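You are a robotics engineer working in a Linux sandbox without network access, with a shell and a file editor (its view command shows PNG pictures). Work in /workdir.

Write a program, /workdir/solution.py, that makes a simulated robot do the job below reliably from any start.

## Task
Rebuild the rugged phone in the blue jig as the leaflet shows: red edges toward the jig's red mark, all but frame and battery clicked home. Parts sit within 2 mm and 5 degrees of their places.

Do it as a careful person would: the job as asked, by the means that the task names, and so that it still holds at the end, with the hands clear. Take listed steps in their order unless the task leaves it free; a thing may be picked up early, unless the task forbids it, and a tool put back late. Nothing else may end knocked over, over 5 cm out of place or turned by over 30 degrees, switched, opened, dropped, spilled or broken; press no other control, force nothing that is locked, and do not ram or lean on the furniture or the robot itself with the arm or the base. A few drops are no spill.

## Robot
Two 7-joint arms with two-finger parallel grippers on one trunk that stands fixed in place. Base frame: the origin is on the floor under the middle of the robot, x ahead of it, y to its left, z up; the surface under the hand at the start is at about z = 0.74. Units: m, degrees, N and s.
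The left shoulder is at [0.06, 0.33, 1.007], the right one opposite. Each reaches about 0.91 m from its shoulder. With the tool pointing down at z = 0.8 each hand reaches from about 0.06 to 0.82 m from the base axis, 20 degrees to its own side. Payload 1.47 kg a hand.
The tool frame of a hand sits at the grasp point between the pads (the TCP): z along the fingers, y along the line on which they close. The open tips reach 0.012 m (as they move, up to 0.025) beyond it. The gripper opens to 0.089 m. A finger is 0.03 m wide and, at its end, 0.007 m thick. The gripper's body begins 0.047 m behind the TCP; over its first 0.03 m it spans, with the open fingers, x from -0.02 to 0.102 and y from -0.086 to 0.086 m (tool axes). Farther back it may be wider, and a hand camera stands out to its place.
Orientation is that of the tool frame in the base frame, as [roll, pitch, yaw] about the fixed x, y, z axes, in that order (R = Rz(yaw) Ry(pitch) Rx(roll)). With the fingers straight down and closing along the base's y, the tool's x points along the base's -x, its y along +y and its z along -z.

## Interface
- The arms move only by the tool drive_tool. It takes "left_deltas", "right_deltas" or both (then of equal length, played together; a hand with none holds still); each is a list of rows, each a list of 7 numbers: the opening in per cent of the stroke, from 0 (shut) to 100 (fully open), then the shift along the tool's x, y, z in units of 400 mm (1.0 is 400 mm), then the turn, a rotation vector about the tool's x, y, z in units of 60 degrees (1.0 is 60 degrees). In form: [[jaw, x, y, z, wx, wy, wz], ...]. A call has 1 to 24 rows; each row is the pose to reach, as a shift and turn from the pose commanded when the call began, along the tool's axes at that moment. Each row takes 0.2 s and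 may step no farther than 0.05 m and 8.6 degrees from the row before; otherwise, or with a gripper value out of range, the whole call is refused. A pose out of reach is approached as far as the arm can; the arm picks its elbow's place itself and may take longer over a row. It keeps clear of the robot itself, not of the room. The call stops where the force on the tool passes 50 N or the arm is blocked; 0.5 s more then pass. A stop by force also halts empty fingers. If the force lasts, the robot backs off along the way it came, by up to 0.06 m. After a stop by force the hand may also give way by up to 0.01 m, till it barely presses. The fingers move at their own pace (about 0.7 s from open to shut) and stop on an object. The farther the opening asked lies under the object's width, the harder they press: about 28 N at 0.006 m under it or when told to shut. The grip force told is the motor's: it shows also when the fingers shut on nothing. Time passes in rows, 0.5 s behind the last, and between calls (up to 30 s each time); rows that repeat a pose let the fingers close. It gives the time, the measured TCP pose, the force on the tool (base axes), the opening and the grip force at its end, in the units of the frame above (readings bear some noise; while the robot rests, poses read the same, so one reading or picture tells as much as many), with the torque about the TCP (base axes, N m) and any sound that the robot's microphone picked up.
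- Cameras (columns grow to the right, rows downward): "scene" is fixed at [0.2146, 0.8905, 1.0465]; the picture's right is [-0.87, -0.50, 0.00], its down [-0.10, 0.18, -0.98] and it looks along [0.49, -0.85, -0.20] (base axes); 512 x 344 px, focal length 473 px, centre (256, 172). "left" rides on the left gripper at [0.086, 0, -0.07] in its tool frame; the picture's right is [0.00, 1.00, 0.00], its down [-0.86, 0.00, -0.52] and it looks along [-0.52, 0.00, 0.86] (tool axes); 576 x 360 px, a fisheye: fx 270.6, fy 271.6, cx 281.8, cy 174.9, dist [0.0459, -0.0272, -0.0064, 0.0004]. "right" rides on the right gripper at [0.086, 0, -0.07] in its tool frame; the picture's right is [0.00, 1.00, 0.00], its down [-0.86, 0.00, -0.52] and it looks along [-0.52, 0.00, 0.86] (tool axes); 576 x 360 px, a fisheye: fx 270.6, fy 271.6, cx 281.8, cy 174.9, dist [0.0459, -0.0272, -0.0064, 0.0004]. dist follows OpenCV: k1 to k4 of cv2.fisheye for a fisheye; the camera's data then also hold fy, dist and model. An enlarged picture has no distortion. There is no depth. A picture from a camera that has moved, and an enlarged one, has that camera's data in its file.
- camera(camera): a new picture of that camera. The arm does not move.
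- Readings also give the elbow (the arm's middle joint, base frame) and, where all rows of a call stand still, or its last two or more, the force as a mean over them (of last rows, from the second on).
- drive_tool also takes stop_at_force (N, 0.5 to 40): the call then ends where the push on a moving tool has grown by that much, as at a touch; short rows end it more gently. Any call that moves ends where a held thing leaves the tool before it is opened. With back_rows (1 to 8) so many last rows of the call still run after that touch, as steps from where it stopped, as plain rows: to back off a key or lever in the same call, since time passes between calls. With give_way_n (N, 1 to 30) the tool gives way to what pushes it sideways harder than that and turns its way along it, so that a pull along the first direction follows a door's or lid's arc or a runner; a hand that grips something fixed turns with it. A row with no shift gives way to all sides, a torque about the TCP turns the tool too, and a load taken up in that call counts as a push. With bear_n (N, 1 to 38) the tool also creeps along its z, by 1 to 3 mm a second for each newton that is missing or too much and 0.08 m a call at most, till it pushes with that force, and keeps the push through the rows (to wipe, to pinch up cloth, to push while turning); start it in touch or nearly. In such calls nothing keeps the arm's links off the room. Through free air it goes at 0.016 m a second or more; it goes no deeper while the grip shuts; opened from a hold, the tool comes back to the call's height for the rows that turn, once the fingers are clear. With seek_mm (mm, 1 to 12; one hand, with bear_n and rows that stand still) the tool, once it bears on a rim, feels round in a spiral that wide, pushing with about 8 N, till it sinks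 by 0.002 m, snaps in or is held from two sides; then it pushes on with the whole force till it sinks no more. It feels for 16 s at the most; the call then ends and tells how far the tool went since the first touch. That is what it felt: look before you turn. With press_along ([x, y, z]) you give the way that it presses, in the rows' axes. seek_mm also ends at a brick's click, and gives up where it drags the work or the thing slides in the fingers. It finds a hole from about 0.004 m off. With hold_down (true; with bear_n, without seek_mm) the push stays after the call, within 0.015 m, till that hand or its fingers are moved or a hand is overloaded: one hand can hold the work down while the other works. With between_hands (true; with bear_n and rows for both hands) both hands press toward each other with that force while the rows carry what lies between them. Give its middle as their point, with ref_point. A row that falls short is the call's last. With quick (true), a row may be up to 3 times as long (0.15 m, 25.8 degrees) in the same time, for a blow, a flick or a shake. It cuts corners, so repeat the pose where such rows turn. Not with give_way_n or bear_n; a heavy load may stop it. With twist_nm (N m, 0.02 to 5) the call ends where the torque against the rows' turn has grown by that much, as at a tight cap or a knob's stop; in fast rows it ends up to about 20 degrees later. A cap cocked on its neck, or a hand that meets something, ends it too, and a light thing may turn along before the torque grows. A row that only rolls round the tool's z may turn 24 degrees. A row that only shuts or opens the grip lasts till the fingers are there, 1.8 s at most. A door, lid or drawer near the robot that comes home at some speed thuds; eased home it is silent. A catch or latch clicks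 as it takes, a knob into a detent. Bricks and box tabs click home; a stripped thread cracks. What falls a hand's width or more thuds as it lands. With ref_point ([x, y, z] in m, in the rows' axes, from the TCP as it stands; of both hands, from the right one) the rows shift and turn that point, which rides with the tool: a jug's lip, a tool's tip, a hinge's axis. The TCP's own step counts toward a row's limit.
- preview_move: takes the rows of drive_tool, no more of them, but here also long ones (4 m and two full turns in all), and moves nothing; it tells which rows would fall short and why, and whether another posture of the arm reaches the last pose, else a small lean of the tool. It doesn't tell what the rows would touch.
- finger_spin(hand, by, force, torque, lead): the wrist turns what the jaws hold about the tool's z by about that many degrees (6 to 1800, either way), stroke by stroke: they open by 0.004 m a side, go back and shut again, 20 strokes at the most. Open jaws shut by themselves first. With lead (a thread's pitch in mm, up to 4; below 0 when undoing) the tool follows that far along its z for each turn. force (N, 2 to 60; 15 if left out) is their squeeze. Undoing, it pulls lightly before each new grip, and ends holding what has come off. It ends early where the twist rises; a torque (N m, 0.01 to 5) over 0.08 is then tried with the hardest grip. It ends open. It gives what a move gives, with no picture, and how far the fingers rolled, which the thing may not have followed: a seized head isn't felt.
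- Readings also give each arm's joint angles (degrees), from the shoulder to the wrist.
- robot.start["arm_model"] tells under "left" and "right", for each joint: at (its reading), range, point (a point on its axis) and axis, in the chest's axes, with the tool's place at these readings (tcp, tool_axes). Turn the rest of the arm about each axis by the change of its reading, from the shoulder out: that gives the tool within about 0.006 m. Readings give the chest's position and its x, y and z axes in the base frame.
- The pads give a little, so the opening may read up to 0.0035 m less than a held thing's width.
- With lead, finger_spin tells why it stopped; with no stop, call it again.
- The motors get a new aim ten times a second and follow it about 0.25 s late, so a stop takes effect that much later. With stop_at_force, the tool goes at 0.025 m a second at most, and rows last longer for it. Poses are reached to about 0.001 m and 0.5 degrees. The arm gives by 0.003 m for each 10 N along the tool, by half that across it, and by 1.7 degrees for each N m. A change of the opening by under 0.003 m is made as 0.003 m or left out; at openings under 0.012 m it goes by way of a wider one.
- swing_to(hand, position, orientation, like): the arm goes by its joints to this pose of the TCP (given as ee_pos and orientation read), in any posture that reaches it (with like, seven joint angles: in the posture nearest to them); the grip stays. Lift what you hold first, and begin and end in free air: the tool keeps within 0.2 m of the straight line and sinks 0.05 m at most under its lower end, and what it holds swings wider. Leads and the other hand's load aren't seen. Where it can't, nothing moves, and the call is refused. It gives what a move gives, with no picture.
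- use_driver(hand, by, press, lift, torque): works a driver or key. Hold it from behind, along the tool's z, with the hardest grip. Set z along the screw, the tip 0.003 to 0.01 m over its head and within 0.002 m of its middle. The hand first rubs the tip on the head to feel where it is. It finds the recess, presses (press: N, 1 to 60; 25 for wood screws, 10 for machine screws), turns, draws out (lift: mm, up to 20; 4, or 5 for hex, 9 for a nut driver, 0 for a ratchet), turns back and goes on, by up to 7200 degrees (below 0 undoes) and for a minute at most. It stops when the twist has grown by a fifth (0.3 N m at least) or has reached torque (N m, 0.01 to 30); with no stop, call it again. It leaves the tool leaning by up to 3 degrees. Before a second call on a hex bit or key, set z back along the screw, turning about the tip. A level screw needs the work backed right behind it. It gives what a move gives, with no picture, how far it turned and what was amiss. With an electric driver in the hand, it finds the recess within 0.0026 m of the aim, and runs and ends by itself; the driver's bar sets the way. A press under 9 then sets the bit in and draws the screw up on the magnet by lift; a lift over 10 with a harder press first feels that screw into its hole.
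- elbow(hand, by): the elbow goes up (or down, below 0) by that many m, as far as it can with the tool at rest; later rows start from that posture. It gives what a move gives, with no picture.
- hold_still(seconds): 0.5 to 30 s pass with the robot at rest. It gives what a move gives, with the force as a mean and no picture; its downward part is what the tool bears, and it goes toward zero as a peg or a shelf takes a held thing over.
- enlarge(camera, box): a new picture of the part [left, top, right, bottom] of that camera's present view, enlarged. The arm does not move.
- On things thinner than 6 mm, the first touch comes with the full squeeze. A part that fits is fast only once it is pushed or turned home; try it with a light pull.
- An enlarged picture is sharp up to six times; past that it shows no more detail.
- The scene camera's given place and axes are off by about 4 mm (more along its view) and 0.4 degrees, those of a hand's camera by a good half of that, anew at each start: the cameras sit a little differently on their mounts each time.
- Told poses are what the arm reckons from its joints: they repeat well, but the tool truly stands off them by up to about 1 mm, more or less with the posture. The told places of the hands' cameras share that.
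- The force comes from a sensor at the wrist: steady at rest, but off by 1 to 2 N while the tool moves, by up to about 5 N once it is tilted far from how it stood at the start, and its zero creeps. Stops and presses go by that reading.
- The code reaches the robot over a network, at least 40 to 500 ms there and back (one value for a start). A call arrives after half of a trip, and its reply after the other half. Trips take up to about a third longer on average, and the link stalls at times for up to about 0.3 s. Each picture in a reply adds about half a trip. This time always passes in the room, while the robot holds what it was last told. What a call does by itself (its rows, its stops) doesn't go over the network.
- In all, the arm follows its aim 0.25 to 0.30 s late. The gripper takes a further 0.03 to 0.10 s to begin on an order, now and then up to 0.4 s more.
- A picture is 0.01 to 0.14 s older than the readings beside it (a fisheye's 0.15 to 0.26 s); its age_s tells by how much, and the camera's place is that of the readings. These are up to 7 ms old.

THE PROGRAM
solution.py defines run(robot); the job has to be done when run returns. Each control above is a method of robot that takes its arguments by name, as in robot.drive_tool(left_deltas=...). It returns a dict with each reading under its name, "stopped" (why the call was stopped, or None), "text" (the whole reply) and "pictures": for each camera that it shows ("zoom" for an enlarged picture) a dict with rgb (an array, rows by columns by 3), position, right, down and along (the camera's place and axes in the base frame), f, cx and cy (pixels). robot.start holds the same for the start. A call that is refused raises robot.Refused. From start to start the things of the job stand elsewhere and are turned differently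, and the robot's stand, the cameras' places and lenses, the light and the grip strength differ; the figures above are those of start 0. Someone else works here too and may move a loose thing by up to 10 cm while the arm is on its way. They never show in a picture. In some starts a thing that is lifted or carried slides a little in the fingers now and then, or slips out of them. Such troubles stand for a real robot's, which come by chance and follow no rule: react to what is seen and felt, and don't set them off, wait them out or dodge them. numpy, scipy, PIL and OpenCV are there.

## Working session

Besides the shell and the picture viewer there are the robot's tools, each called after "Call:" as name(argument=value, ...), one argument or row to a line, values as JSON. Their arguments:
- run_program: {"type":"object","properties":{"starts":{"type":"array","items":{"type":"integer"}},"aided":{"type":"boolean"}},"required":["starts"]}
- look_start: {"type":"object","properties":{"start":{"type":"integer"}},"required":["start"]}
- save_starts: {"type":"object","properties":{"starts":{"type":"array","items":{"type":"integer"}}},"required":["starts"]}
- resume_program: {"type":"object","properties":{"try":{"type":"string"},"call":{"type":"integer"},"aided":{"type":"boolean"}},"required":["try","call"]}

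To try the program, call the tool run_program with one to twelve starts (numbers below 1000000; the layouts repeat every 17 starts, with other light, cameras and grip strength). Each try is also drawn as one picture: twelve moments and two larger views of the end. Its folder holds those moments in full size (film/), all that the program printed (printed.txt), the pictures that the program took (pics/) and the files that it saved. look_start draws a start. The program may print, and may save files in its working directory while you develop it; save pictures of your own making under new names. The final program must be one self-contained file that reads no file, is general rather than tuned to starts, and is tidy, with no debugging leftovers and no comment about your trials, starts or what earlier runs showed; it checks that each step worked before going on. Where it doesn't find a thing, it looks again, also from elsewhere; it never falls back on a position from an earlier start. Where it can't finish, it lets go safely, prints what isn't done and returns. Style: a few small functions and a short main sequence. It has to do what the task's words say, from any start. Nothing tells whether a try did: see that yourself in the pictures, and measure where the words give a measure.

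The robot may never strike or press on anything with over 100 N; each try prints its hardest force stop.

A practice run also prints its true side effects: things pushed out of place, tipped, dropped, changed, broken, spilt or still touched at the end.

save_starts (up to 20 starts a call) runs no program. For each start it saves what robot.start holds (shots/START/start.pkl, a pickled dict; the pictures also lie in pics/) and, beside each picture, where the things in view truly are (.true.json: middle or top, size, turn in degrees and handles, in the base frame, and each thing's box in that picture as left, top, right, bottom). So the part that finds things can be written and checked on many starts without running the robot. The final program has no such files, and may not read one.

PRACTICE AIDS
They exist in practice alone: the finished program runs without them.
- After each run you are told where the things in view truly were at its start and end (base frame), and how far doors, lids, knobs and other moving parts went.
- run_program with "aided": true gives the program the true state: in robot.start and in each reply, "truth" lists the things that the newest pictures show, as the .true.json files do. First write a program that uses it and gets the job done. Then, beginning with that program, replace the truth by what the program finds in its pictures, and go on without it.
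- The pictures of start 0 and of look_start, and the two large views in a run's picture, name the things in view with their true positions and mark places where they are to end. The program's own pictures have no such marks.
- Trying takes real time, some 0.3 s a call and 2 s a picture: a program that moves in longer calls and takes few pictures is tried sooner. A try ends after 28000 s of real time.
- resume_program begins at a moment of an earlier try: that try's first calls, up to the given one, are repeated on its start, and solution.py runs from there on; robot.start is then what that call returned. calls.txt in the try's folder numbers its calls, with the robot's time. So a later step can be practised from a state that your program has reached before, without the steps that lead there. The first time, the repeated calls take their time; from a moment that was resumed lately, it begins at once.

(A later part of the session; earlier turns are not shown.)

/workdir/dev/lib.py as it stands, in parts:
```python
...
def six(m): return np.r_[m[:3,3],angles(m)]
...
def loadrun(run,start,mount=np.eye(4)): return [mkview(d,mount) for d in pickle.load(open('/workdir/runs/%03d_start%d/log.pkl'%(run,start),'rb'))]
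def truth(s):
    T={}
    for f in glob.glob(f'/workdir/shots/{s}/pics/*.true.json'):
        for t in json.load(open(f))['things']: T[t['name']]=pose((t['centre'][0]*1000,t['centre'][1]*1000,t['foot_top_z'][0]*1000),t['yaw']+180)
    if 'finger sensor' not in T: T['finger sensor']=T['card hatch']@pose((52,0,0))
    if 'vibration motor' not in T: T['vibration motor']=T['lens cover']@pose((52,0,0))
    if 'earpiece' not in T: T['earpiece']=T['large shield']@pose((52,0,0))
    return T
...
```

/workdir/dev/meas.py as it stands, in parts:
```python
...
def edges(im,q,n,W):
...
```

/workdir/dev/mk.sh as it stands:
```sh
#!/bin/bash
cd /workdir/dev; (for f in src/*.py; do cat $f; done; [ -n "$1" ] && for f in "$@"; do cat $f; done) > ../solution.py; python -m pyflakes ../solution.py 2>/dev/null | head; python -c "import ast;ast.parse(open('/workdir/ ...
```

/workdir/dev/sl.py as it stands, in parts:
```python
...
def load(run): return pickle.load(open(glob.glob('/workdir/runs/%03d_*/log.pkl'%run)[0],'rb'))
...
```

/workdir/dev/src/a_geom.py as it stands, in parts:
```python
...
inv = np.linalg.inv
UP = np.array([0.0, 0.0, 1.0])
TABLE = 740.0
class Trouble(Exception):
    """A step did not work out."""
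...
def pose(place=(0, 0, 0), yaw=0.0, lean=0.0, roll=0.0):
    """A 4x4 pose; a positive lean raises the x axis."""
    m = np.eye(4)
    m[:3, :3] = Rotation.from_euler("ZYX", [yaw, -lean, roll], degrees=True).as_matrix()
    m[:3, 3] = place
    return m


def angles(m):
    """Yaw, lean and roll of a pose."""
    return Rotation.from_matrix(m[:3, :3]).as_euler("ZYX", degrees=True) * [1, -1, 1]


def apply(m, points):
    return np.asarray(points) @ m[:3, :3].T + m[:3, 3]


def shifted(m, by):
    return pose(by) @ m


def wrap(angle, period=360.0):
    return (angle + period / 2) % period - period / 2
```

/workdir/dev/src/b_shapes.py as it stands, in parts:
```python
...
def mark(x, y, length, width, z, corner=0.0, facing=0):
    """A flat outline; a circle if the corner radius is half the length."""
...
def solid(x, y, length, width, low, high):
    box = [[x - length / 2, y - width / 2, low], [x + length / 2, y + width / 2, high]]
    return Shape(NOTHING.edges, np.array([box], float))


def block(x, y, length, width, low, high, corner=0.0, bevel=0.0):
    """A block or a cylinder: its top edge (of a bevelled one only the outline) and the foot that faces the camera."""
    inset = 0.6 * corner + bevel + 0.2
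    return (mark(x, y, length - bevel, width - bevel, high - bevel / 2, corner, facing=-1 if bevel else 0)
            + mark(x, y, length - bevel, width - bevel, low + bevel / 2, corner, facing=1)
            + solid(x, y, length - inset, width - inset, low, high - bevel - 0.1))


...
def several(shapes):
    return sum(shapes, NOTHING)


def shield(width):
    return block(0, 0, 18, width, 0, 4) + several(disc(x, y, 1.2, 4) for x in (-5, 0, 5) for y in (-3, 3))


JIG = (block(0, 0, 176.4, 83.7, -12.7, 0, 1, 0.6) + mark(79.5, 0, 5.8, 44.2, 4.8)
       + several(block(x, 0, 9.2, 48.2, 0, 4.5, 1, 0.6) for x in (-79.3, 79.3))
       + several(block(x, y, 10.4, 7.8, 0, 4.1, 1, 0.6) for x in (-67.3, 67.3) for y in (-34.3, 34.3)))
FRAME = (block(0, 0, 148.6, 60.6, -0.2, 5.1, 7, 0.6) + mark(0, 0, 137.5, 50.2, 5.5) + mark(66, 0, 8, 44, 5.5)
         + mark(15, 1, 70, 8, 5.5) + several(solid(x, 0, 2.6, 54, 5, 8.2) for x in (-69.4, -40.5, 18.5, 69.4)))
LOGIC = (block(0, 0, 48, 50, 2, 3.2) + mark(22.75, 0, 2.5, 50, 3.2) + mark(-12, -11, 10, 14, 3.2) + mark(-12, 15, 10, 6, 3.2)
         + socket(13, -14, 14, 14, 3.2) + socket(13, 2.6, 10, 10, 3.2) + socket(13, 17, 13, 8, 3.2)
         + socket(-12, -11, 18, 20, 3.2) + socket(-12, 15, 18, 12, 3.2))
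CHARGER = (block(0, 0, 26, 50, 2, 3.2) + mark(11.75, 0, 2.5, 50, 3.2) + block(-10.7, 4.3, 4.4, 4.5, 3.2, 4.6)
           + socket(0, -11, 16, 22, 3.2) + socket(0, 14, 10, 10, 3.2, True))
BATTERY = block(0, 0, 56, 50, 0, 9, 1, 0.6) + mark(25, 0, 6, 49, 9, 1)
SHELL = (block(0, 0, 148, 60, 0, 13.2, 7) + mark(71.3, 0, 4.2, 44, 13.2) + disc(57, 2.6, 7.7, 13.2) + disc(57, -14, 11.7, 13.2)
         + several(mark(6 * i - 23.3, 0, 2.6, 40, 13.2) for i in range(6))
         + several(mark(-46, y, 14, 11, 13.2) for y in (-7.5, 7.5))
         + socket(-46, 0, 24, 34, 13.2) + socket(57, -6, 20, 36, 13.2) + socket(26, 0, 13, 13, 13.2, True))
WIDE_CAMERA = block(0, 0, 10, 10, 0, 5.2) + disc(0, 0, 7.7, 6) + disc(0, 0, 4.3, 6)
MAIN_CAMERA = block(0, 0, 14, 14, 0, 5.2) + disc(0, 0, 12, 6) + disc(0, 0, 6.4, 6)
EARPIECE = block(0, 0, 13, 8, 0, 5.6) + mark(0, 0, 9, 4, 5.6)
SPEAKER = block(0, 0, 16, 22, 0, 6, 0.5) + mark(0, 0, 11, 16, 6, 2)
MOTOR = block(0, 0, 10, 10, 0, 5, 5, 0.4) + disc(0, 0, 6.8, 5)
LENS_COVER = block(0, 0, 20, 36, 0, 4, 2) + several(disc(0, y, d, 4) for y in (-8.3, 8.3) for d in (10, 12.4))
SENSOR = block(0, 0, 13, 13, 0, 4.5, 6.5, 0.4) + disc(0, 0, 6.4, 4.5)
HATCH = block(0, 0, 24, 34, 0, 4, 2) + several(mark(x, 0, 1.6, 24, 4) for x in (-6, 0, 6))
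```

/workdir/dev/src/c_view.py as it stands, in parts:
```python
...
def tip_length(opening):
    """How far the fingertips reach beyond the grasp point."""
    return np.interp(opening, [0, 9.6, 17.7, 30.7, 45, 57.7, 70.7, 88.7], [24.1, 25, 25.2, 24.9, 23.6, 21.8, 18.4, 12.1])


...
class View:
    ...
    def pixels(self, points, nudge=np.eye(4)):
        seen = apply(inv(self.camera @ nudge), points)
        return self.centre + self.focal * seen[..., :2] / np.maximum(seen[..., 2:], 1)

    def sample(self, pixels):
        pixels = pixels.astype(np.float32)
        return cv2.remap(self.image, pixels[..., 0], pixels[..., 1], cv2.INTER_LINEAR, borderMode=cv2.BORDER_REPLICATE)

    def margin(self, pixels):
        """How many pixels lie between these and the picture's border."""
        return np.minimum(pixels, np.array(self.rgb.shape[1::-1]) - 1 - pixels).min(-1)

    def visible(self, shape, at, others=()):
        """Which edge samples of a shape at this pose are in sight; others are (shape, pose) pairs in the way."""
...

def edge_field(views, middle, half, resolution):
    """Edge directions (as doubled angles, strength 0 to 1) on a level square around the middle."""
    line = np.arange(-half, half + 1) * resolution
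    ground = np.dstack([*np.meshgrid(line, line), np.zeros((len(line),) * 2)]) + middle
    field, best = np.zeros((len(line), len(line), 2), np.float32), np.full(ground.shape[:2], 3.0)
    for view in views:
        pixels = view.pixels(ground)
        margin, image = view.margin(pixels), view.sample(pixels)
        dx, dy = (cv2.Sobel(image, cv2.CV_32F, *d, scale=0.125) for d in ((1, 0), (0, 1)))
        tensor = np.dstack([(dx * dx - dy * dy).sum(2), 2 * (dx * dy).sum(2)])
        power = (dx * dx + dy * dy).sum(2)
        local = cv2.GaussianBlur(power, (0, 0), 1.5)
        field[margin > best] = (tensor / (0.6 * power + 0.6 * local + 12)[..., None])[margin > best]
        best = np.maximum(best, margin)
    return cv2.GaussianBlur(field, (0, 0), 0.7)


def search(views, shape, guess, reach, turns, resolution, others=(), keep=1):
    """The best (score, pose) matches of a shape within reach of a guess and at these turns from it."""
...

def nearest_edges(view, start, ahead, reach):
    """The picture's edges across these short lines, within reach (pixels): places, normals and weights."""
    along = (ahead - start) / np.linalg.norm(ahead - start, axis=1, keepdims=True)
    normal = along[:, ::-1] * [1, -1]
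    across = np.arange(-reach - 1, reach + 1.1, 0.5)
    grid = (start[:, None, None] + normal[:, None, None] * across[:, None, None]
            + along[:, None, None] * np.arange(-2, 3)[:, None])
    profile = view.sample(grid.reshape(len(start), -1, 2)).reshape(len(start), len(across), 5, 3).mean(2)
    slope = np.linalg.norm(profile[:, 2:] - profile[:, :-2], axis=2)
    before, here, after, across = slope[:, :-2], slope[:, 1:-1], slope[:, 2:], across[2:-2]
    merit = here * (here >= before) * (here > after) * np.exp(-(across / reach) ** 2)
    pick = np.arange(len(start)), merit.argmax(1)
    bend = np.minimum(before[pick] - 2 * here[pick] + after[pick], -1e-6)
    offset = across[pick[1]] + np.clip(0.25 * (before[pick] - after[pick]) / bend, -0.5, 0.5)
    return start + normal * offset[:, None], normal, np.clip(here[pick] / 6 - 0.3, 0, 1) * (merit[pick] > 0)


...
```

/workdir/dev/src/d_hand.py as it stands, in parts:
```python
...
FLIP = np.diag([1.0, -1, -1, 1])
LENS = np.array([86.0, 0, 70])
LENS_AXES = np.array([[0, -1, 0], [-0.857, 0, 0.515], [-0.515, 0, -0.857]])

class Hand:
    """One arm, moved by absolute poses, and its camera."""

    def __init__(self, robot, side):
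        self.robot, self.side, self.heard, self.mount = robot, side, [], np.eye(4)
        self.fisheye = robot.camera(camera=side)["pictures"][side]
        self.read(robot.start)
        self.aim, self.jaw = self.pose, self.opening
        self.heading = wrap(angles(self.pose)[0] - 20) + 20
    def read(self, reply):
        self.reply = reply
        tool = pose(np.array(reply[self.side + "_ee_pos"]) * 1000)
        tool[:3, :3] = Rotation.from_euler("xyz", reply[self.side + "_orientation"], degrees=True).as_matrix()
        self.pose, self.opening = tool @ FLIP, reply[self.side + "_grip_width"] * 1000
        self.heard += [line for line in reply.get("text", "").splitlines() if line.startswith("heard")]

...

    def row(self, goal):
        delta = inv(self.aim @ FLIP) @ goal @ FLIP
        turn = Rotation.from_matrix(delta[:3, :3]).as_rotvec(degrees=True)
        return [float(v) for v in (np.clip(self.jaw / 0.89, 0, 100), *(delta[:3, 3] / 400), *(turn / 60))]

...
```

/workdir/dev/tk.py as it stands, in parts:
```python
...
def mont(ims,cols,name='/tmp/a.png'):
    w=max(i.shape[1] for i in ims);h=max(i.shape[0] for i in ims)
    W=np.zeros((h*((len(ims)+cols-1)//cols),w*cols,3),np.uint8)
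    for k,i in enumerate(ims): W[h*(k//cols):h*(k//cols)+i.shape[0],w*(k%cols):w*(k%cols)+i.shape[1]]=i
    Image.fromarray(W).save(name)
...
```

```bash
cd /workdir/dev; cat > s4.py <<'E'
from lib import *
M={'screen frame':FRAME,'logic board':LOGIC,'charging board':CHARGER,'wide camera':WIDE_CAMERA,'earpiece':EARPIECE,'main camera':MAIN_CAMERA,'large shield':shield(20),'small shield':shield(12),'loudspeaker':SPEAKER,'vibration motor':MOTOR,'thick battery':BATTERY,'back shell':SHELL,'lens cover':LENS_COVER,'finger sensor':SENSOR,'card hatch':HATCH}
ims=[];P={}
for s in (0,1,6,8,9,11,14,16):
    V=loadrun(19,s); T=truth(s)
    white=np.median([np.median(v.image[::4,::4].reshape(-1,3),0) for v in V],0); print(s,white)
    for n,S in M.items():
        v=max(V,key=lambda v:v.margin(v.pixels(T[n][:3,3])))
        sc,m=search(V,S,T[n],5,(-1,0,1),0.5)[0]; P[s,n]=m
        R=np.linalg.norm(S.edges[:,:2],axis=1).max()
        if R<25:
            l=np.linspace(-1,1,140)*R*1.4; G=np.dstack([*np.meshgrid(l,-l),np.zeros((140,140))+S.edges[:,2].max()])
            ims.append(((v.sample(v.pixels(apply(m,G)))/white*170).clip(0,255)).astype(np.uint8))
mont(ims,10); pickle.dump(P,open('P19.pkl','wb'))
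E
python s4.py
```

```text
0 [174.55 170.78 155.53]
1 [201.78 198.55 188.09]
6 [173.97 168.19 153.69]
8 [182.59 174.26 157.61]
9 [186.06 188.02 174.55]
11 [176.07 174.05 163.  ]
14 [210.22 205.63 191.37]
16 [200.83 194.13 180.58]
```

View /tmp/a.png

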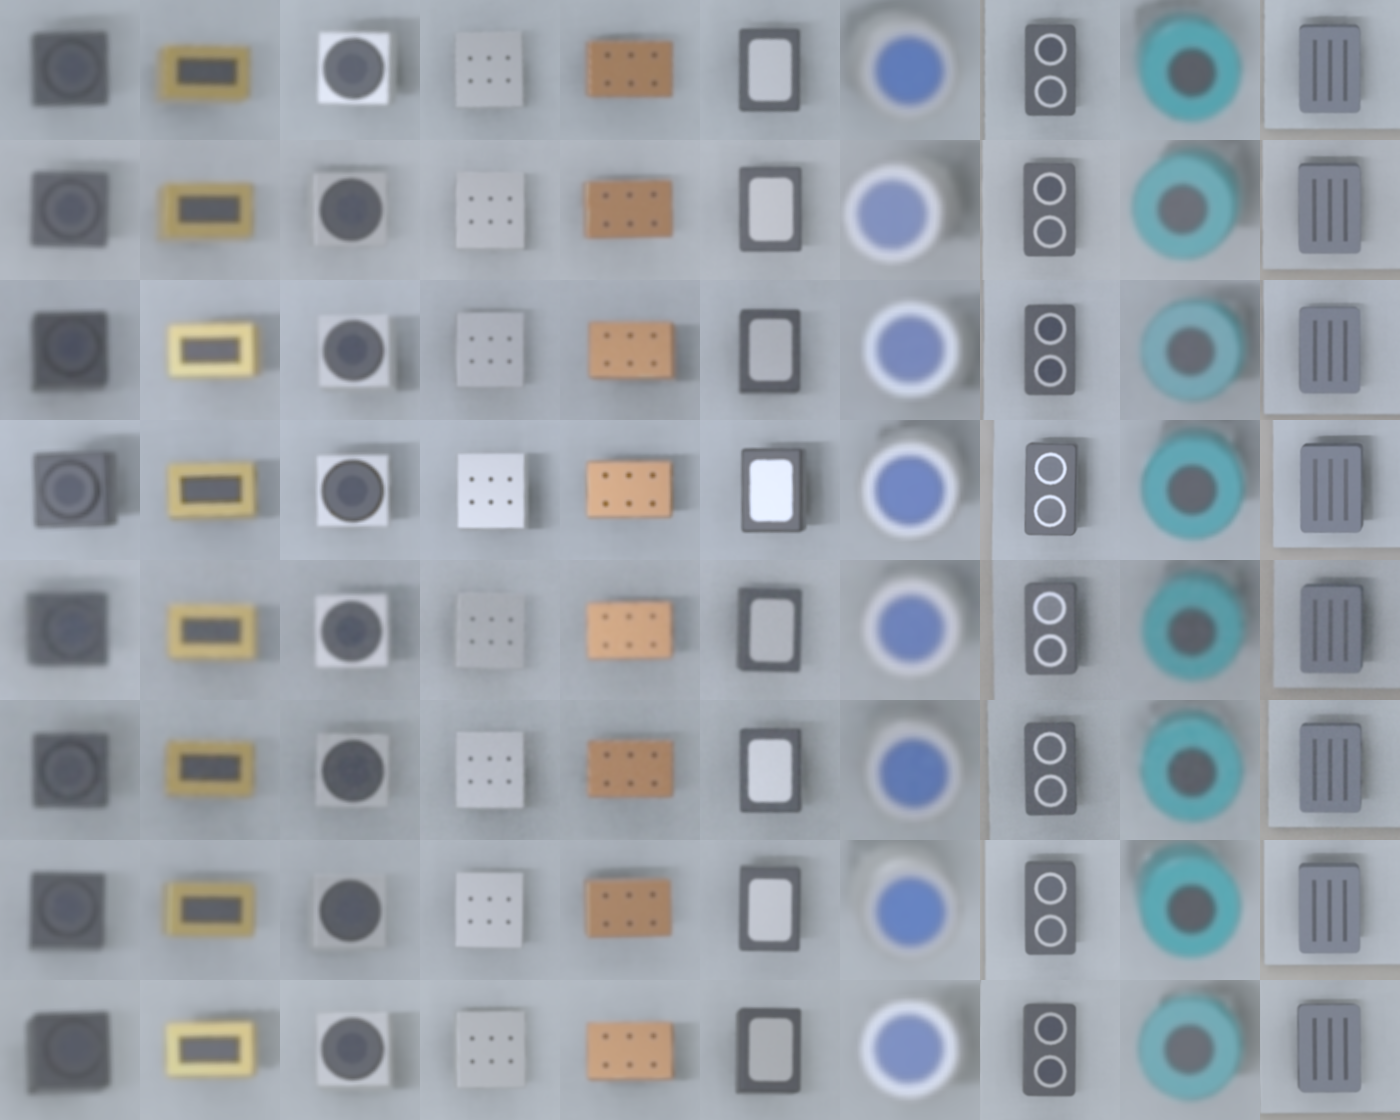

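```bash
cd /workdir/dev; cat > s5.py <<'E'
from lib import *
P=pickle.load(open('P19.pkl','rb'))
W={'screen frame':(60,5),'logic board':(48,3),'charging board':(26,3),'wide camera':(10,6),'earpiece':(8,6),'main camera':(14,6),'large shield':(18,4),'small shield':(12,4),'loudspeaker':(16,6),'vibration motor':(10,5),'thick battery':(50,9),'back shell':(60,13),'lens cover':(20,4),'finger sensor':(13,4.5),'card hatch':(24,4),'jig':(83,0)}
R={n:[] for n in W}; S={n:[] for n in W}
def feat(c): 
    l=np.log(c); return np.stack([l.mean(-1),l[...,0]-l[...,1],l[...,2]-l[...,1]],-1)*100
for s in (0,1,6,8,9,11,14,16):
    V=loadrun(19,s); white=np.median([np.median(v.image[::4,::4].reshape(-1,3),0) for v in V],0)
    if (s,'jig') not in P:
        C=search(V,JIG,pose((580,250,752),90),100,np.arange(-6,7,1.5),1.5,keep=2); P[s,'jig']=C[0][1]; print(s,C[0][0],six(C[0][1]))
    for n,(w,z) in W.items():
        m=P[s,n]; v=max(V,key=lambda v:v.margin(v.pixels(m[:3,3])))
        l=np.linspace(-1,1,41); G=np.dstack([*np.meshgrid(l,-l),np.zeros((41,41))]); ok=np.linalg.norm(G,axis=2)<=1
        im=v.sample(v.pixels(apply(m,G*0.4*w+UP*z)))/white
        R[n].append(feat(im[ok]).mean(0))
for n in W:
    a=np.array(R[n]); print('%-16s'%n,np.median(a,0).round(),a.min(0).round(),a.max(0).round())
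pickle.dump(P,open('P19.pkl','wb'))
E
python s5.py
```

```text
0 0.7224704027175903 [574.  209.5 752.   90.   -0.    0. ]
1 0.6631286144256592 [574.  206.5 752.   90.   -0.    0. ]
6 0.6520723104476929 [526. 211. 752.  90.  -0.   0.]
8 0.6994196772575378 [574.  257.5 752.   90.   -0.    0. ]
9 0.6880170702934265 [574. 256. 752.  90.  -0.   0.]
11 0.6654866337776184 [575.5 310.  752.   90.   -0.    0. ]
14 0.7125166058540344 [625.  209.5 752.   90.   -0.    0. ]
16 0.7066949605941772 [521.5 259.  752.   90.   -0.    0. ]
screen frame     [-5. -0.  2.] [-21.  -1.   1.] [10.  1.  3.]
logic board      [-39. -11.  15.] [-55. -14.  12.] [-18.  -6.  18.]
charging board   [-32. -20.  -4.] [-42. -24.  -7.] [-13.  -9.   3.]
wide camera      [-58.  -4.  10.] [-69.  -5.   8.] [-44.  -3.  11.]
earpiece         [-40.   2.  -7.] [-52.   1.  -9.] [-22.   3.  -6.]
main camera      [-47.  -4.   9.] [-60.  -4.   8.] [-37.  -3.  10.]
large shield     [ 7. -2.  4.] [ 0. -3.  3.] [24. -2.  6.]
small shield     [-19.  23. -23.] [-31.  21. -25.] [ -1.  24. -21.]
loudspeaker      [12. -2.  5.] [-0. -3.  3.] [33. -2.  8.]
vibration motor  [ -9. -13.  26.] [-17. -16.  21.] [ 1. -9. 28.]
thick battery    [14. -4.  8.] [10. -5.  7.] [18. -4.  9.]
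back shell       [-20.   4. -37.] [-26.   4. -43.] [-16.   5. -34.]
lens cover       [-37.  -4.   8.] [-46.  -5.   7.] [-18.  -3.   9.]
finger sensor    [-31. -38.   7.] [-35. -43.   7.] [-21. -22.   8.]
card hatch       [-32.  -4.  10.] [-36.  -5.   9.] [-28.  -4.  11.]
jig              [-10. -29.  26.] [-17. -30.  24.] [ 10. -28.  27.]
```

```bash
cd /workdir/dev; python - <<'E'
import re
s=open('src/c_view.py').read()
a=s.index('def edge_field'); b=s.index('def nearest_edges')
new='''class Plan:
    """Pictures laid on a level square around a middle, and the directions of their edges (as doubled angles)."""

    def __init__(self, views, middle, half, resolution):
        self.middle, self.half, self.resolution = middle, half, resolution
        size = (2 * half + 1,) * 2
        level = np.c_[np.eye(4)[:, :2] * resolution, [*(middle - [half * resolution, half * resolution, 0]), 1]]
        self.image, margin = np.full((*size, 3), 128, np.float32), np.zeros(size, np.float32)
        for view in views:
            lens = np.array([[view.focal, 0, view.centre[0], 0], [0, view.focal, view.centre[1], 0], [0, 0, 1, 0]])
            warp = dict(M=lens @ inv(view.camera) @ level, dsize=size, flags=cv2.INTER_LINEAR | cv2.WARP_INVERSE_MAP)
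            rows, columns = np.indices(view.rgb.shape[:2], np.float32)
            inside = cv2.warpPerspective(view.margin(np.dstack([columns, rows])).astype(np.float32), **warp)
            np.copyto(self.image, cv2.warpPerspective(view.image, **warp), where=(inside > margin + 1)[..., None])
            margin = np.maximum(margin, inside)
        dx, dy = (cv2.Sobel(self.image, cv2.CV_32F, *d, scale=0.125) for d in ((1, 0), (0, 1)))
        power = (dx * dx + dy * dy).sum(2)
        strength = (cv2.erode(margin, None) > 3) / (0.6 * power + 0.6 * cv2.GaussianBlur(power, (0, 0), 1.5) + 12)
        tensor = np.dstack([(dx * dx - dy * dy).sum(2), 2 * (dx * dy).sum(2)]) * strength[..., None]
        self.edges = cv2.GaussianBlur(tensor.astype(np.float32), (0, 0), 0.7)

    def off_colour(self, tint, white, inner, outer):
        """How far the mean colour of a ring round each cell lies from a tint; about 1 at the tolerance."""
        reach = int(outer / self.resolution) + 1
        distance = np.hypot(*np.ogrid[-reach:reach + 1, -reach:reach + 1]) * self.resolution
        ring = np.float32((distance >= inner) & (distance <= outer))
        colour = 100 * np.log((self.image + 1) / white).astype(np.float32)
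        mean = cv2.filter2D(colour, -1, ring / ring.sum()) @ np.float32([[1 / 3, 1, 0], [1 / 3, -1, -1], [1 / 3, 0, 1]])
        return np.linalg.norm((mean - tint) / (np.array([25, 7, 7]) + 0.25 * np.abs(tint)), axis=2)


def search(views, shape, guess, reach, turns, resolution, others=(), penalty=None, keep=1):
    """The best (score, pose) matches of a shape within reach of a guess and at these turns from it."""
    eye = np.mean([view.camera[:3, 3] for view in views], axis=0)
    middle = guess[:3, 3] + UP * np.median(shape.edges[:, 2])
    size = int((np.linalg.norm(shape.edges[:, :2], axis=1).max() + np.ptp(shape.edges[:, 2])) / resolution) + 4
    span = int(reach / resolution)
    plan = Plan(views, middle, span + size, resolution)
    best, best_turn = np.full((2 * span + 1,) * 2, -1.0), np.zeros((2 * span + 1,) * 2)
    seen = shape.edges[views[0].visible(shape, guess, others) if len(views) == 1 else shape.edges[:, 6] <= 0]
    for turn in turns:
        at = guess @ pose(yaw=turn)
        edges = shape.edges[views[0].visible(shape, at, others)] if len(views) == 1 and abs(turn) > 10 else seen
        rays = apply(at, edges[:, :3]) - eye
        cells = np.rint((eye + rays * (middle[2] - eye[2]) / rays[:, 2:] - middle) / resolution).astype(int)
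        cells = cells.clip(-size, size) + size
        double = 2 * (np.arctan2(edges[:, 4], edges[:, 3]) + np.radians(angles(at)[0]))
        template = np.zeros((2 * size + 1, 2 * size + 1, 2), np.float32)
        np.add.at(template, (cells[:, 1], cells[:, 0]), np.c_[np.cos(double), np.sin(double)])
        score = cv2.matchTemplate(plan.edges, template, cv2.TM_CCORR) / max(len(edges), 30)
        best_turn[score > best] = turn
        best = np.maximum(best, score)
    if penalty:
        best -= penalty(plan)[size:-size, size:-size]
    found = []
    for _ in range(keep):
        row, column = np.unravel_index(best.argmax(), best.shape)
        offset = np.array([column - span, row - span, 0]) * resolution
        found.append((best[row, column], shifted(guess, offset) @ pose(yaw=best_turn[row, column])))
        cv2.circle(best, (int(column), int(row)), size // 2, -1.0, -1)
    return found


'''
open('src/c_view.py','w').write(s[:a]+new+s[b:])
E
cat > src/b_table.py <<'E'


@dataclass
class Part:
    """A thing to find; all but the jig also have a seat in the jig's axes and a way to be gripped."""
    name: str
    shape: Shape
    size: tuple           # along x, y and z
    tint: tuple           # brightness, redness and blueness of its middle against the table's
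    period: float         # the turn after which it looks the same
    seat: tuple = (0, 0, 0)
    grip: float = 2.0     # height of the fingertips over its underside
    turn: float = 0.0     # the hand's heading against its x axis
    clicks: bool = True
    at: np.ndarray = None

    @property
    def radius(self):
        return np.hypot(*self.size[:2]) / 2


ROUND = 1e-6


def parts():
    """The phone's parts in the leaflet's order."""
    return [
        Part("screen frame", FRAME, (148, 60, 8), (-5, 0, 2), 360, (0, 0, 1.0), 0.7, clicks=False),
        Part("logic board", LOGIC, (48, 50, 4.7), (-37, -11, 15), 360, (44, 0, 6.9), 0.9),
        Part("charging board", CHARGER, (26, 50, 4.7), (-28, -18, -3), 360, (-55, 0, 6.9), 0.9),
        Part("wide camera", WIDE_CAMERA, (10, 10, 6), (-56, -4, 10), 90, (57, 2.6, 10.7), 2.4),
        Part("earpiece", EARPIECE, (13, 8, 5.6), (-37, 2, -7), 180, (57, 17, 10.55), 2.4, -90),
        Part("main camera", MAIN_CAMERA, (14, 14, 6), (-47, -4, 9), 90, (57, -14, 10.55), 2.4, -90),
        Part("large shield", shield(20), (18, 20, 4), (10, -2, 4), 180, (32, -11, 10.7), 1.8),
        Part("small shield", shield(12), (18, 12, 4), (-16, 23, -23), 180, (32, 15, 10.7), 1.8),
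        Part("loudspeaker", SPEAKER, (16, 22, 6), (14, -2, 5), 180, (-55, -11, 10.7), 2.5),
        Part("vibration motor", MOTOR, (10, 10, 5), (-9, -13, 25), ROUND, (-55, 14, 10.6)),
        Part("thick battery", BATTERY, (56, 50, 9), (14, -4, 8), 360, (-11, 0, 6.7), 4, clicks=False),
        Part("back shell", SHELL, (148, 60, 13.2), (-20, 4, -37), 360, (0, 0, 6.7), 6),
        Part("lens cover", LENS_COVER, (20, 36, 4), (-33, -4, 8), 180, (57, -6, 20.5), 1.8),
        Part("finger sensor", SENSOR, (13, 13, 4.5), (-29, -34, 7), ROUND, (26, 0, 20.4)),
        Part("card hatch", HATCH, (24, 34, 4), (-32, -4, 10), 180, (-46, 0, 20.6), 1.8),
    ]

E
cat > src/e_find.py <<'E'


# ---------------------------------------------------------------- finding

def recognise(views, white, part, guess, reach, keep=1):
    """Matches of a part at any turn, by its edges, its colour and the plain ground around it."""
    resolution = np.clip(part.radius / 28, 0.6, 2.0) * (1 if len(views) > 1 else 0.6)
    step = np.degrees(2 * resolution / part.radius)

    def penalty(plan):
        own = plan.off_colour(part.tint, white, 0, 0.4 * min(part.size[:2]))
        ground = plan.off_colour((-3, -2, 3), white, part.radius + 1, part.radius + 4)
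        return 0.3 * np.clip(own - 0.7, 0, 1.5) + 0.15 * np.clip(ground - 0.7, 0, 1) * (part.radius < 25)

    turns = np.arange(-part.period / 2, part.period / 2, step)
    return search(views, part.shape, guess, reach, turns, resolution, penalty=penalty, keep=keep)
E
cat > s3.py <<'E'
from lib import *
import time
P=pickle.load(open('P19.pkl','rb'))
for s in (0,1,6,8,9,11,14,16):
    V=loadrun(19,s); t0=time.time(); row=[]; white=np.median([np.median(v.image[::4,::4].reshape(-1,3),0) for v in V],0)
    for p in parts():
        T=P[s,p.name]
        C=recognise(V,white,p,pose((590,260,T[2,3]),90),330,keep=8)
        d=[np.linalg.norm(c[1][:2,3]-T[:2,3]) for c in C]; k=int(np.argmin(d))
        row.append('%s %d:%.2f/%.2f'%(p.name.split()[0][:3],k if d[k]<6 else -1,C[k][0],max(c[0] for c,dd in zip(C,d) if dd>6))+('!' if abs(wrap(angles(C[k][1])[0]-angles(T)[0],p.period))>8 else ''))
    print(s,'%.0fs'%(time.time()-t0),' '.join(row),flush=True)
E
python s3.py
```

```text
0 37s scr 0:0.73/0.31 log 0:0.52/0.22 cha 0:0.59/0.29 wid 0:0.57/0.46 ear 0:0.64/0.49 mai 0:0.59/0.42 lar 0:0.59/0.46 sma 0:0.66/0.21 lou 0:0.88/0.44 vib 0:0.63/0.26 thi 0:0.84/0.56 bac 0:0.58/0.21 len 0:0.83/0.46 fin 0:0.87/0.47 car 0:0.77/0.47
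1 37s scr 0:0.72/0.32 log 0:0.50/0.17 cha 0:0.62/0.25 wid 0:0.62/0.49 ear 0:0.76/0.45 mai 0:0.53/0.43 lar 0:0.61/0.49 sma 0:0.45/0.23 lou 0:0.81/0.44 vib 0:0.46/0.25 thi 0:0.83/0.49 bac 0:0.59/0.26 len 0:0.77/0.43 fin 0:0.60/0.46 car 0:0.74/0.46
6 37s scr 0:0.65/0.32 log 0:0.52/0.23 cha 0:0.59/0.28 wid 1:0.54/0.56 ear 0:0.71/0.40 mai 0:0.66/0.47 lar 0:0.61/0.44 sma 0:0.51/0.34 lou 0:0.85/0.50 vib 0:0.77/0.35 thi 0:0.82/0.46 bac 0:0.57/0.26 len 0:0.82/0.42 fin 0:0.67/0.33 car 0:0.77/0.44
8 37s scr 0:0.69/0.29 log 0:0.53/0.23 cha 0:0.61/0.34 wid 0:0.59/0.38 ear 0:0.76/0.36 mai 0:0.72/0.40 lar 0:0.64/0.48 sma 0:0.69/0.22 lou 0:0.66/0.45 vib 0:0.75/0.25 thi 0:0.80/0.66 bac 0:0.53/0.21 len 0:0.71/0.38 fin 0:0.88/0.46 car 0:0.77/0.53
9 37s scr 0:0.69/0.30 log 0:0.53/0.23 cha 0:0.64/0.32 wid 0:0.51/0.41 ear 0:0.77/0.33 mai 0:0.70/0.42 lar 0:0.55/0.47 sma 0:0.66/0.23 lou 0:0.71/0.43 vib 0:0.77/0.22 thi 0:0.83/0.56 bac 0:0.61/0.24 len 0:0.74/0.40 fin 0:0.85/0.51 car 0:0.77/0.53
11 36s scr 0:0.71/0.34 log 0:0.53/0.23 cha 0:0.62/0.31 wid 0:0.58/0.37 ear 0:0.75/0.28 mai 0:0.59/0.40 lar 0:0.69/0.60 sma 0:0.61/0.25 lou 0:0.85/0.43 vib 0:0.67/0.13 thi 0:0.84/0.62 bac 0:0.57/0.22 len 0:0.80/0.42 fin 0:0.82/0.49 car 0:0.79/0.49
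14 36s scr 0:0.72/0.31 log 0:0.54/0.21 cha 0:0.55/0.25 wid 0:0.55/0.27 ear 0:0.73/0.39 mai 0:0.45/0.38 lar 0:0.66/0.46 sma 0:0.69/0.17 lou 0:0.83/0.48 vib 0:0.55/0.23 thi 0:0.83/0.63 bac 0:0.56/0.24 len 0:0.77/0.43 fin 0:0.85/0.23 car 0:0.82/0.49
16 35s scr 0:0.70/0.30 log 0:0.54/0.27 cha 0:0.61/0.33 wid 1:0.49/0.53 ear 0:0.78/0.41 mai 0:0.65/0.46 lar 0:0.60/0.50 sma 0:0.71/0.24 lou 0:0.78/0.42 vib 0:0.81/0.30 thi 0:0.79/0.68 bac 0:0.58/0.28 len 0:0.80/0.40 fin 0:0.81/0.37 car 0:0.75/0.53
```

```bash
cd /workdir/dev; python - <<'E'
s=open('src/b_shapes.py').read()
s=s.replace('''FRAME = (block(0, 0, 148.6, 60.6, -0.2, 5.1, 7, 0.6) + mark(0, 0, 137.5, 50.2, 5.5) + mark(66, 0, 8, 44, 5.5)
         + mark(15, 1, 70, 8, 5.5) + several(solid(x, 0, 2.6, 54, 5, 8.2) for x in (-69.4, -40.5, 18.5, 69.4)))''',
'''FRAME = (block(0, 0, 148.6, 60.6, 0.4, 5.9, 7, 0.6) + mark(0, 0, 136.5, 50.2, 6.3) + mark(66, 0, 8, 44, 6.3)
         + mark(15, 1, 70, 8, 6.3) + several(solid(x, 0, 2.6, 54, 6, 9) for x in (-69.4, -40.5, 18.5, 69.4)))''')
open('src/b_shapes.py','w').write(s)
s=open('src/b_table.py').read()
s=s.replace('(148, 60, 8), (-5, 0, 2), 360, (0, 0, 1.0), 0.7','(148, 60, 6.3), (-5, 0, 2), 360, (0, 0, 0), 1.5')
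a='''        Part("loudspeaker", SPEAKER, (16, 22, 6), (14, -2, 5), 180, (-55, -11, 10.7), 2.5),\n'''
b='''        Part("vibration motor", MOTOR, (10, 10, 5), (-9, -13, 25), ROUND, (-55, 14, 10.6)),\n'''
s=s.replace(a+b,b+a.replace('2.5)','2.5, -90)'))
open('src/b_table.py','w').write(s)
s=open('src/d_hand.py').read()
s=s.replace('''LENS = np''','''OPEN, CARRY_HEIGHT, PAD_HALF = 89.0, 818.0, 15.3
SHOULDER = np.array([60.0, 330, 1007])
LENS = np''',1)
s=s.replace('''class Hand:''','''def in_reach(goal):
    """Whether the left arm gets its hand to a pose with the elbow still bent."""
    shoulder = apply(inv(goal), SHOULDER)
    return np.hypot(np.hypot(*shoulder[:2]) - 76, shoulder[2] - 247) < 636


def raised(goal, height=CARRY_HEIGHT):
    return shifted(goal, UP * max(0.0, height - goal[2, 3]))


class Hand:''')
s=s.replace('''    def row(self, goal):''','''    def travel(self, goal, jaw=None):
        """Rises clear of the work and goes across to a pose, or to above it."""
        if not ((self.aim[2, 3] > CARRY_HEIGHT - 1 or self.move(raised(self.aim), step=15)) and self.move(raised(goal), jaw, rest=3)):
            raise Trouble("the hand was stopped on its way")

    def lower(self, goal, beyond=0.0):
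        """Goes down to a pose, then slowly this much beyond it. True if it met something."""
        near = shifted(goal, UP * (4 if beyond else 0))
        if self.aim[2, 3] > near[2, 3] and not self.move(near, step=4, rest=0 if beyond else 2, stop_at_force=4):
            return True
        return bool(beyond) and not self.move(shifted(goal, -UP * beyond), step=1, stop_at_force=2.5)

    def row(self, goal):''')
open('src/d_hand.py','w').write(s)
E
cat >> src/e_find.py <<'E'


def measure(view, shape, guess, reach, swing, others=(), doubt=(1, 1, 0.1, 1, 0.1, 0.1)):
    """The exact pose of a shape that lies within this reach and swing of a guess."""
    radius = np.linalg.norm(shape.edges[:, :2], axis=1).max()
    resolution = np.clip(radius / 150, 0.25, 0.4)
    turns = np.linspace(-swing, swing, 2 * int(np.radians(swing) * radius / resolution / 2) + 1) if swing > 1 else [0]
    score, at = search([view], shape, guess, reach, turns, resolution, others)[0]
    at, share, _ = fit([view], shape, at, doubt, others)
    if score < 0.2 or share < 0.3:
        raise Trouble("it is not seen where it should be")
    return at


class Bench:
    """The working hand and what it knows of the table."""

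    def __init__(self, robot):
        Hand(robot, "right").move(pose((300, -300, 1060), 180))
        self.hand = Hand(robot, "left")
        self.jig = Part("jig", JIG, (176, 83, 0), (-8, -29, 26), 360)
        self.built = JIG
        self.views, self.white = [], None

    def overhead(self, place, radius):
        """A picture from as nearly straight above a place as the arm gets."""
        self.hand.travel(pose((np.clip(place[0] + 20, 350, 620), np.clip(place[1], 0, 600), 990), 0, 31), OPEN)
        return self.hand.look(place, radius)

    def survey(self):
        self.views = [self.overhead((x, y, TABLE + 10), 110)
                      for i, x in enumerate((330, 500, 670, 840)) for y in (505, 340, 175, 10)[::(-1) ** i]]
        self.white = np.median([np.median(view.image, axis=(0, 1)) for view in self.views], axis=0)

    def guesses(self, part):
        """Lists of likely poses of a part: where it was, then from the last survey, then from a new one."""
        middle = pose((590, 260, TABLE + (0 if part.name in ("screen frame", "back shell") else 11)), 90)
        if part.at is not None:
            yield [part.at]
        for stale in (False, True) if self.views and part.at is None else (True,):
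            if stale:
                self.survey()
            matches = recognise(self.views, self.white, part, middle, 330, keep=4)
            yield [at for score, at in matches if score > matches[0][0] - 0.13]

    def locate(self, part):
        """Finds a part with a close look from above."""
        for guesses in self.guesses(part):
            matches = [recognise([self.overhead(guess[:3, 3], part.radius + 25)], self.white, part, guess, 20)[0]
                       for guess in guesses]
            score, at = max(matches, key=lambda match: match[0])
            if score > 0.4:
                part.at = at
                return
        raise Trouble("it was not found")

    def calibrate(self):
        """Finds the jig by sight and touch, and the camera's mount by looking at it from four sides."""
        hand, jig = self.hand, self.jig
        self.locate(jig)
        feel_height(hand, jig, 0, 0)
        views = []
        for turn in (90, 0, -90, -180):
            hand.travel(shifted(jig.at, UP * 100) @ pose(yaw=turn), OPEN)
            views.append(hand.look(jig.at[:3, 3], jig.radius))
        seen = np.array([measure(view, JIG, jig.at, 10, 3, doubt=(1, 1, 3, 1, 0.5, 0.5)) for view in views])
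        jig.at = pose((*seen[:, :2, 3].mean(0), jig.at[2, 3]), np.mean([angles(at)[0] for at in seen]))
        rough = pose(np.mean([view.camera[:3, :3].T @ (jig.at - at)[:3, 3] for view, at in zip(views, seen)], axis=0))
        for view in views:
            view.camera = view.camera @ rough
        jig.at, share, fine = fit(views, JIG, jig.at, (2, 2, 0.05, 1, 0.02, 0.02, 2, 2, 2, 0.4, 0.4, 0.4), reaches=(8, 6, 4, 3, 3))
        if share < 0.3:
            raise Trouble("the jig could not be measured")
        hand.mount = rough @ fine
        for view in self.views:
            view.camera = view.camera @ hand.mount
E
cat > src/f_work.py <<'E'


# ---------------------------------------------------------------- handling

def over(at, turn, lean, opening, height):
    """The hand's pose with the lowest edge of its fingertips at this height over a thing's underside."""
    tips = pose(at[:3, 3] + UP * height, angles(at)[0] + turn, lean)
    return tips @ pose((PAD_HALF if lean else 0, 0, tip_length(opening)))


def feel_height(hand, part, turn, lean, opening=0.0):
    """Touches a part's top, and corrects its height by that."""
    top = over(part.at, turn, lean, opening, part.size[2])
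    hand.travel(top, opening)
    if not hand.lower(top, beyond=16):
        raise Trouble("its top was not felt")
    part.at = shifted(part.at, UP * (hand.pose[2, 3] - top[2, 3]))


def width_of(part, turn):
    return part.size[0 if turn % 180 else 1]


def check_hold(hand, width):
    if not width - 4 < hand.opening < width + 1.5:
        raise Trouble("it is not in the fingers")


def pick(bench, part, turn, lean=0.0):
    """Grips and lifts a part; returns its pose in the hand."""
    hand, width = bench.hand, width_of(part, turn)
    opening = width + (4 if part.at[2, 3] > bench.jig.at[2, 3] + 3 or part.radius > 60 else 7)
    feel_height(hand, part, turn, lean)
    hand.move(over(part.at, turn, lean, opening, part.size[2] + 12), rest=0)
    hand.move(jaw=opening + 8, rest=4)
    view = hand.look(part.at[:3, 3] + UP * part.size[2] / 2, part.radius + 10)
    part.at = measure(view, part.shape, part.at, 8, min(6, part.period / 2), doubt=(1, 1, 0.1, min(2, part.period), 0.1, 0.1))
    grip = over(part.at, turn, lean, width, 0.8 if lean else part.grip)
    hand.move(shifted(grip, UP * (part.size[2] + 3)), opening, rest=3)
    if hand.lower(grip) and hand.pose[2, 3] > grip[2, 3] + 1.5:
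        raise Trouble("the fingers met something")
    hand.move(jaw=width - 6, rest=4)
    check_hold(hand, width)
    held = inv(hand.pose) @ part.at
    held[1, 3] = 0
    hand.move(shifted(hand.aim, UP * 12), step=4)
    return held


def carry(hand, part, held, goal):
    """Takes a held part to above a pose."""
    try:
        hand.travel(goal @ inv(held))
        check_hold(hand, width_of(part, round(angles(held)[0] / 90) * 90))
    finally:
        part.at = hand.pose @ held


def let_go(hand, rise=14.0):
    hand.move(jaw=max(hand.opening, hand.jaw) + 5, rest=3)
    hand.move(shifted(hand.aim, UP * rise), step=5, rest=2)


def compare(bench, part, guess, reach):
    """A part's pose and its seat's, both from one picture."""
    seat = bench.jig.at @ pose(part.seat)
    view = bench.hand.look((seat[:3, 3] + guess[:3, 3]) / 2 + UP * part.size[2] / 2, part.radius + 16)
    doubt = (1, 1, 0.1, min(2, part.period), 0.3, 0.3)
    at = measure(view, part.shape, guess, reach, min(4, part.period / 2), [(bench.built, bench.jig.at)], doubt)
    jig = measure(view, bench.built, bench.jig.at, 2.5, 0, [(part.shape, at)], (1, 1, 0.1, 0.3, 0.05, 0.05))
    return at, jig @ pose(part.seat)


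def miss(part, at, seat):
    """The level move that takes a part to its seat, and the farthest that any of its edges has to go."""
    turn = wrap(angles(seat)[0] - angles(at)[0], part.period)
    move = pose(seat[:3, 3] * [1, 1, 0], turn) @ pose(-at[:3, 3] * [1, 1, 0])
    return move, np.linalg.norm((seat - at)[:2, 3]) + abs(np.radians(turn)) * part.size[0] / 2


def place(bench, part, held):
    """Lines a held part up over its seat, sets it down and lets go."""
    hand, seat = bench.hand, bench.jig.at @ pose(part.seat)
    carry(hand, part, held, seat)
    home = seat @ inv(held)
    for look, gap in enumerate((12, 4, 4, 4, 4)):
        if hand.lower(shifted(home, UP * gap)):
            break
        at, seat = compare(bench, part, hand.pose @ held, 6)
        move, distance = miss(part, at, seat)
        if look and distance < 0.35:
            break
        home = move @ home
        hand.move(shifted(home, UP * gap), rest=2)
    hand.lower(shifted(home, UP * 1.5), beyond=4)
    let_go(hand)
    part.at = shifted(seat, UP * (1.2 if part.clicks else 0))


def press(bench, part):
    """Presses a part that lies on its seat with shut fingertips until it is home."""
    hand = bench.hand
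    part.at, seat = compare(bench, part, part.at, 6)
    if miss(part, part.at, seat)[1] > 1.3:
        raise Trouble("it lies beside its seat")
    hand.move(over(part.at, 0, 0, 0, part.size[2] + 10), jaw=0, rest=4)
    hand.lower(over(part.at, 0, 0, 0, part.size[2]), beyond=5)
    rest = hand.reply["left_force"][2]
    for _ in range(14):
        push = abs(hand.reply["left_force"][2] - rest)
        if part.clicks and any("snap" in sound for sound in hand.heard) or push > (44 if part.clicks else 3):
            break
        if not hand.move(shifted(hand.aim, -UP * 1.8), step=1):
            break
    proud = hand.pose[2, 3] - over(seat, 0, 0, 0, part.size[2])[2, 3]
    hand.move(over(part.at, 0, 0, 0, part.size[2] + 12), step=5)
    if not (any("snap" in sound for sound in hand.heard) if part.clicks else proud < 1.2):
        raise Trouble("it did not go home")


def install(bench, part):
    for _ in range(5):
        try:
            bench.locate(part)
            turn = part.turn
            held = pick(bench, part, turn)
            bench.hand.heard.clear()
            place(bench, part, held)
            press(bench, part)
            bench.built += part.shape.at(part.seat)
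            return
        except Trouble as trouble:
            print(f"{part.name}: {trouble}")
            let_go(bench.hand)
    raise Trouble(f"the {part.name} could not be fitted")


def run(robot):
    bench, todo = Bench(robot), parts()
    try:
        bench.calibrate()
        while todo:
            install(bench, todo[0])
            todo.pop(0)
    except Trouble as trouble:
        print(f"Stopped: {trouble}. Not fitted: {', '.join(part.name for part in todo)}.")
    bench.hand.move(raised(bench.hand.aim, 950), OPEN)
E
cat > t_dbg.py <<'E'


import pickle, time, builtins
np.set_printoptions(suppress=True,precision=2,linewidth=200)
LOG=[]; _F=open('dbg.txt','w'); CUR=['jig']; _H=[None]; _N=[0]
def say(*a): builtins.print(*a,file=_F,flush=True)
def print(*a): say('!!',*a); builtins.print(*a)
def six(m): return np.r_[m[:3,3],angles(m)]
_look=Hand.look
def look(self,place,radius):
    v=_look(self,place,radius); v.idx=len(LOG)
    LOG.append(dict(rgb=cv2.imencode('.jpg',v.rgb,[1,97,cv2.IMWRITE_JPEG_SAMPLING_FACTOR,cv2.IMWRITE_JPEG_SAMPLING_FACTOR_444])[1],f=v.focal,centre=v.centre,hand=v.hand,opening=v.opening,camera=v.camera,mount=self.mount,tag='%d %s'%(v.idx,CUR[0]),fits=[]))
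    return v
Hand.look=look
_read=Hand.read
def read(self,reply):
    n=len(self.heard); _read(self,reply); _H[0]=self
    if self.side=='left' and (len(self.heard)>n or reply['stopped'] or abs(reply['left_force'][2])>4 or 'reach' in reply['text']):
        say('    t%.0f'%reply['clock'],six(self.pose),'F',reply['left_force'],'w%.1f'%self.opening,self.heard[n:],str(reply['stopped'])[:60])
Hand.read=read
_search=search
def search(views,*a,**k):
    r=_search(views,*a,**k); search.last=r[0][0]; return r
_fit=fit
def fit(views,shape,guess,*a,**k):
    r=_fit(views,shape,guess,*a,**k); fit.last=r[1]
    if len(views)>1: say('  fit',six(r[0]),'%.2f'%r[1],six(r[2]))
    return r
_measure=measure
def measure(view,shape,guess,*a,**k):
    try: r=_measure(view,shape,guess,*a,**k)
    except Trouble:
        say('  #%d measure FAILED %.2f %.2f'%(view.idx,search.last,fit.last)); LOG[view.idx]['fits'].append((shape.edges,shape.boxes,guess,guess)); raise
    LOG[view.idx]['fits'].append((shape.edges,shape.boxes,guess,r))
    say('  #%d measure'%view.idx,six(r),'d',six(inv(guess)@r)[:4],'%.2f %.2f'%(search.last,fit.last)); return r
_rec=recognise
def recognise(views,white,part,*a,**k):
    r=_rec(views,white,part,*a,**k); say('  rec','#%d'%views[0].idx if len(views)==1 else 'all',' | '.join('%.2f %s'%(s,six(m)[:4].round()) for s,m in r)); return r
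_miss=miss
def miss(part,at,seat):
    r=_miss(part,at,seat); say('  miss %.2f'%r[1],six(inv(seat)@at)); return r
def _wrap(name):
    f=globals()[name]
    def g(*a,**k):
        part=a[1]; CUR[0]=part.name.split()[-1]+' '+name
        say(('\n== ' if name=='install' else ' ')+name,part.name,'t%.0f'%_H[0].reply['clock'],'J',np.round(_H[0].reply['left_joint angles']),*a[2:] if name in('pick',) else ())
        r=f(*a,**k)
        if name=='feel_height': say('  z %.2f'%part.at[2,3])
        if name=='pick': say('  held',six(r),'w%.1f'%_H[0].opening)
        return r
    globals()[name]=g
for _n in ('install','pick','place','press','feel_height','drag','stage'):
    if _n in globals(): _wrap(_n)
_run=run
def run(robot):
    t=time.time()
    try: _run(robot)
    finally:
        pickle.dump(LOG,open('log.pkl','wb')); say('real',time.time()-t,'cpu',time.process_time())
E
./mk.sh t_dbg.py
```

```text
(no output)
```

Call:
run_program(
  starts=[4],
)

```text
start 4: the program ran to its end; ended at 356 s after 185 calls; force stops 3, the hardest at 50 N; side effects: none; picture: runs/020_start4/film.png
truly, at the start (base frame, m): screen frame middle [0.644, 0.23, 0.744], turned -94.0 degrees; thick battery middle [0.682, 0.026, 0.755], turned -94.0 degrees; logic board middle [0.508, 0.038, 0.753], turned -94.0 degrees; charging board middle [0.593, 0.032, 0.753], turned -94.0 degrees; main camera middle [0.439, 0.416, 0.754], turned -91.0 degrees; wide camera middle [0.438, 0.364, 0.754], turned -91.0 degrees; earpiece middle [0.495, 0.415, 0.754], turned -91.0 degrees; large shield middle [0.494, 0.363, 0.753], turned -91.0 degrees; small shield middle [0.551, 0.414, 0.753], turned -91.0 degrees; loudspeaker middle [0.55, 0.362, 0.754], turned -91.0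 degrees; vibration motor middle [0.607, 0.413, 0.754], turned -91.0 degrees; back shell middle [0.737, 0.209, 0.747], turned -86.0 degrees; lens cover middle [0.606, 0.361, 0.753], turned -91.0 degrees; finger sensor middle [0.663, 0.412, 0.753], turned -91.0 degrees; card hatch middle [0.662, 0.36, 0.753], turned -91.0 degrees; screw pot middle [0.506, 0.497, 0.752], turned -90.0 degrees
truly, at the end (base frame, m): screen frame middle [0.525, 0.21, 0.756], turned -90.0 degrees; thick battery middle [0.682, 0.026, 0.755], turned -94.0 degrees; logic board middle [0.526, 0.254, 0.763], turned -86.0 degrees; charging board middle [0.592, 0.032, 0.753], turned -94.0 degrees; main camera middle [0.439, 0.416, 0.754], turned -91.0 degrees; wide camera middle [0.438, 0.364, 0.754], turned -91.0 degrees; earpiece middle [0.495, 0.415, 0.754], turned -91.0 degrees; large shield middle [0.494, 0.363, 0.753], turned -91.0 degrees; small shield middle [0.551, 0.414, 0.753], turned -91.0 degrees; loudspeaker middle [0.55, 0.362, 0.754], turned -91.0 degrees; vibration motor middle [0.607, 0.413, 0.754], turned -91.0 degrees; back shell middle [0.737, 0.209, 0.747], turned -86.0 degrees; lens cover middle [0.606, 0.361, 0.753], turned -91.0 degrees; finger sensor middle [0.663, 0.412, 0.753], turned -91.0 degrees; card hatch middle [0.662, 0.36, 0.753], turned -91.0 degrees; long parts board middle [0.551, 0.388, 0.745], turned -91.0 degrees
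logic board: it lies beside its seat
logic board: it is not in the fingers
logic board: it is not in the fingers
logic board: it lies beside its seat
logic board: it is not in the fingers
Stopped: the logic board could not be fitted. Not fitted: logic board, charging board, wide camera, earpiece, main camera, large shield, small shield, vibration motor, loudspeaker, thick battery, back shell, lens cover, finger sensor, card hatch.
```

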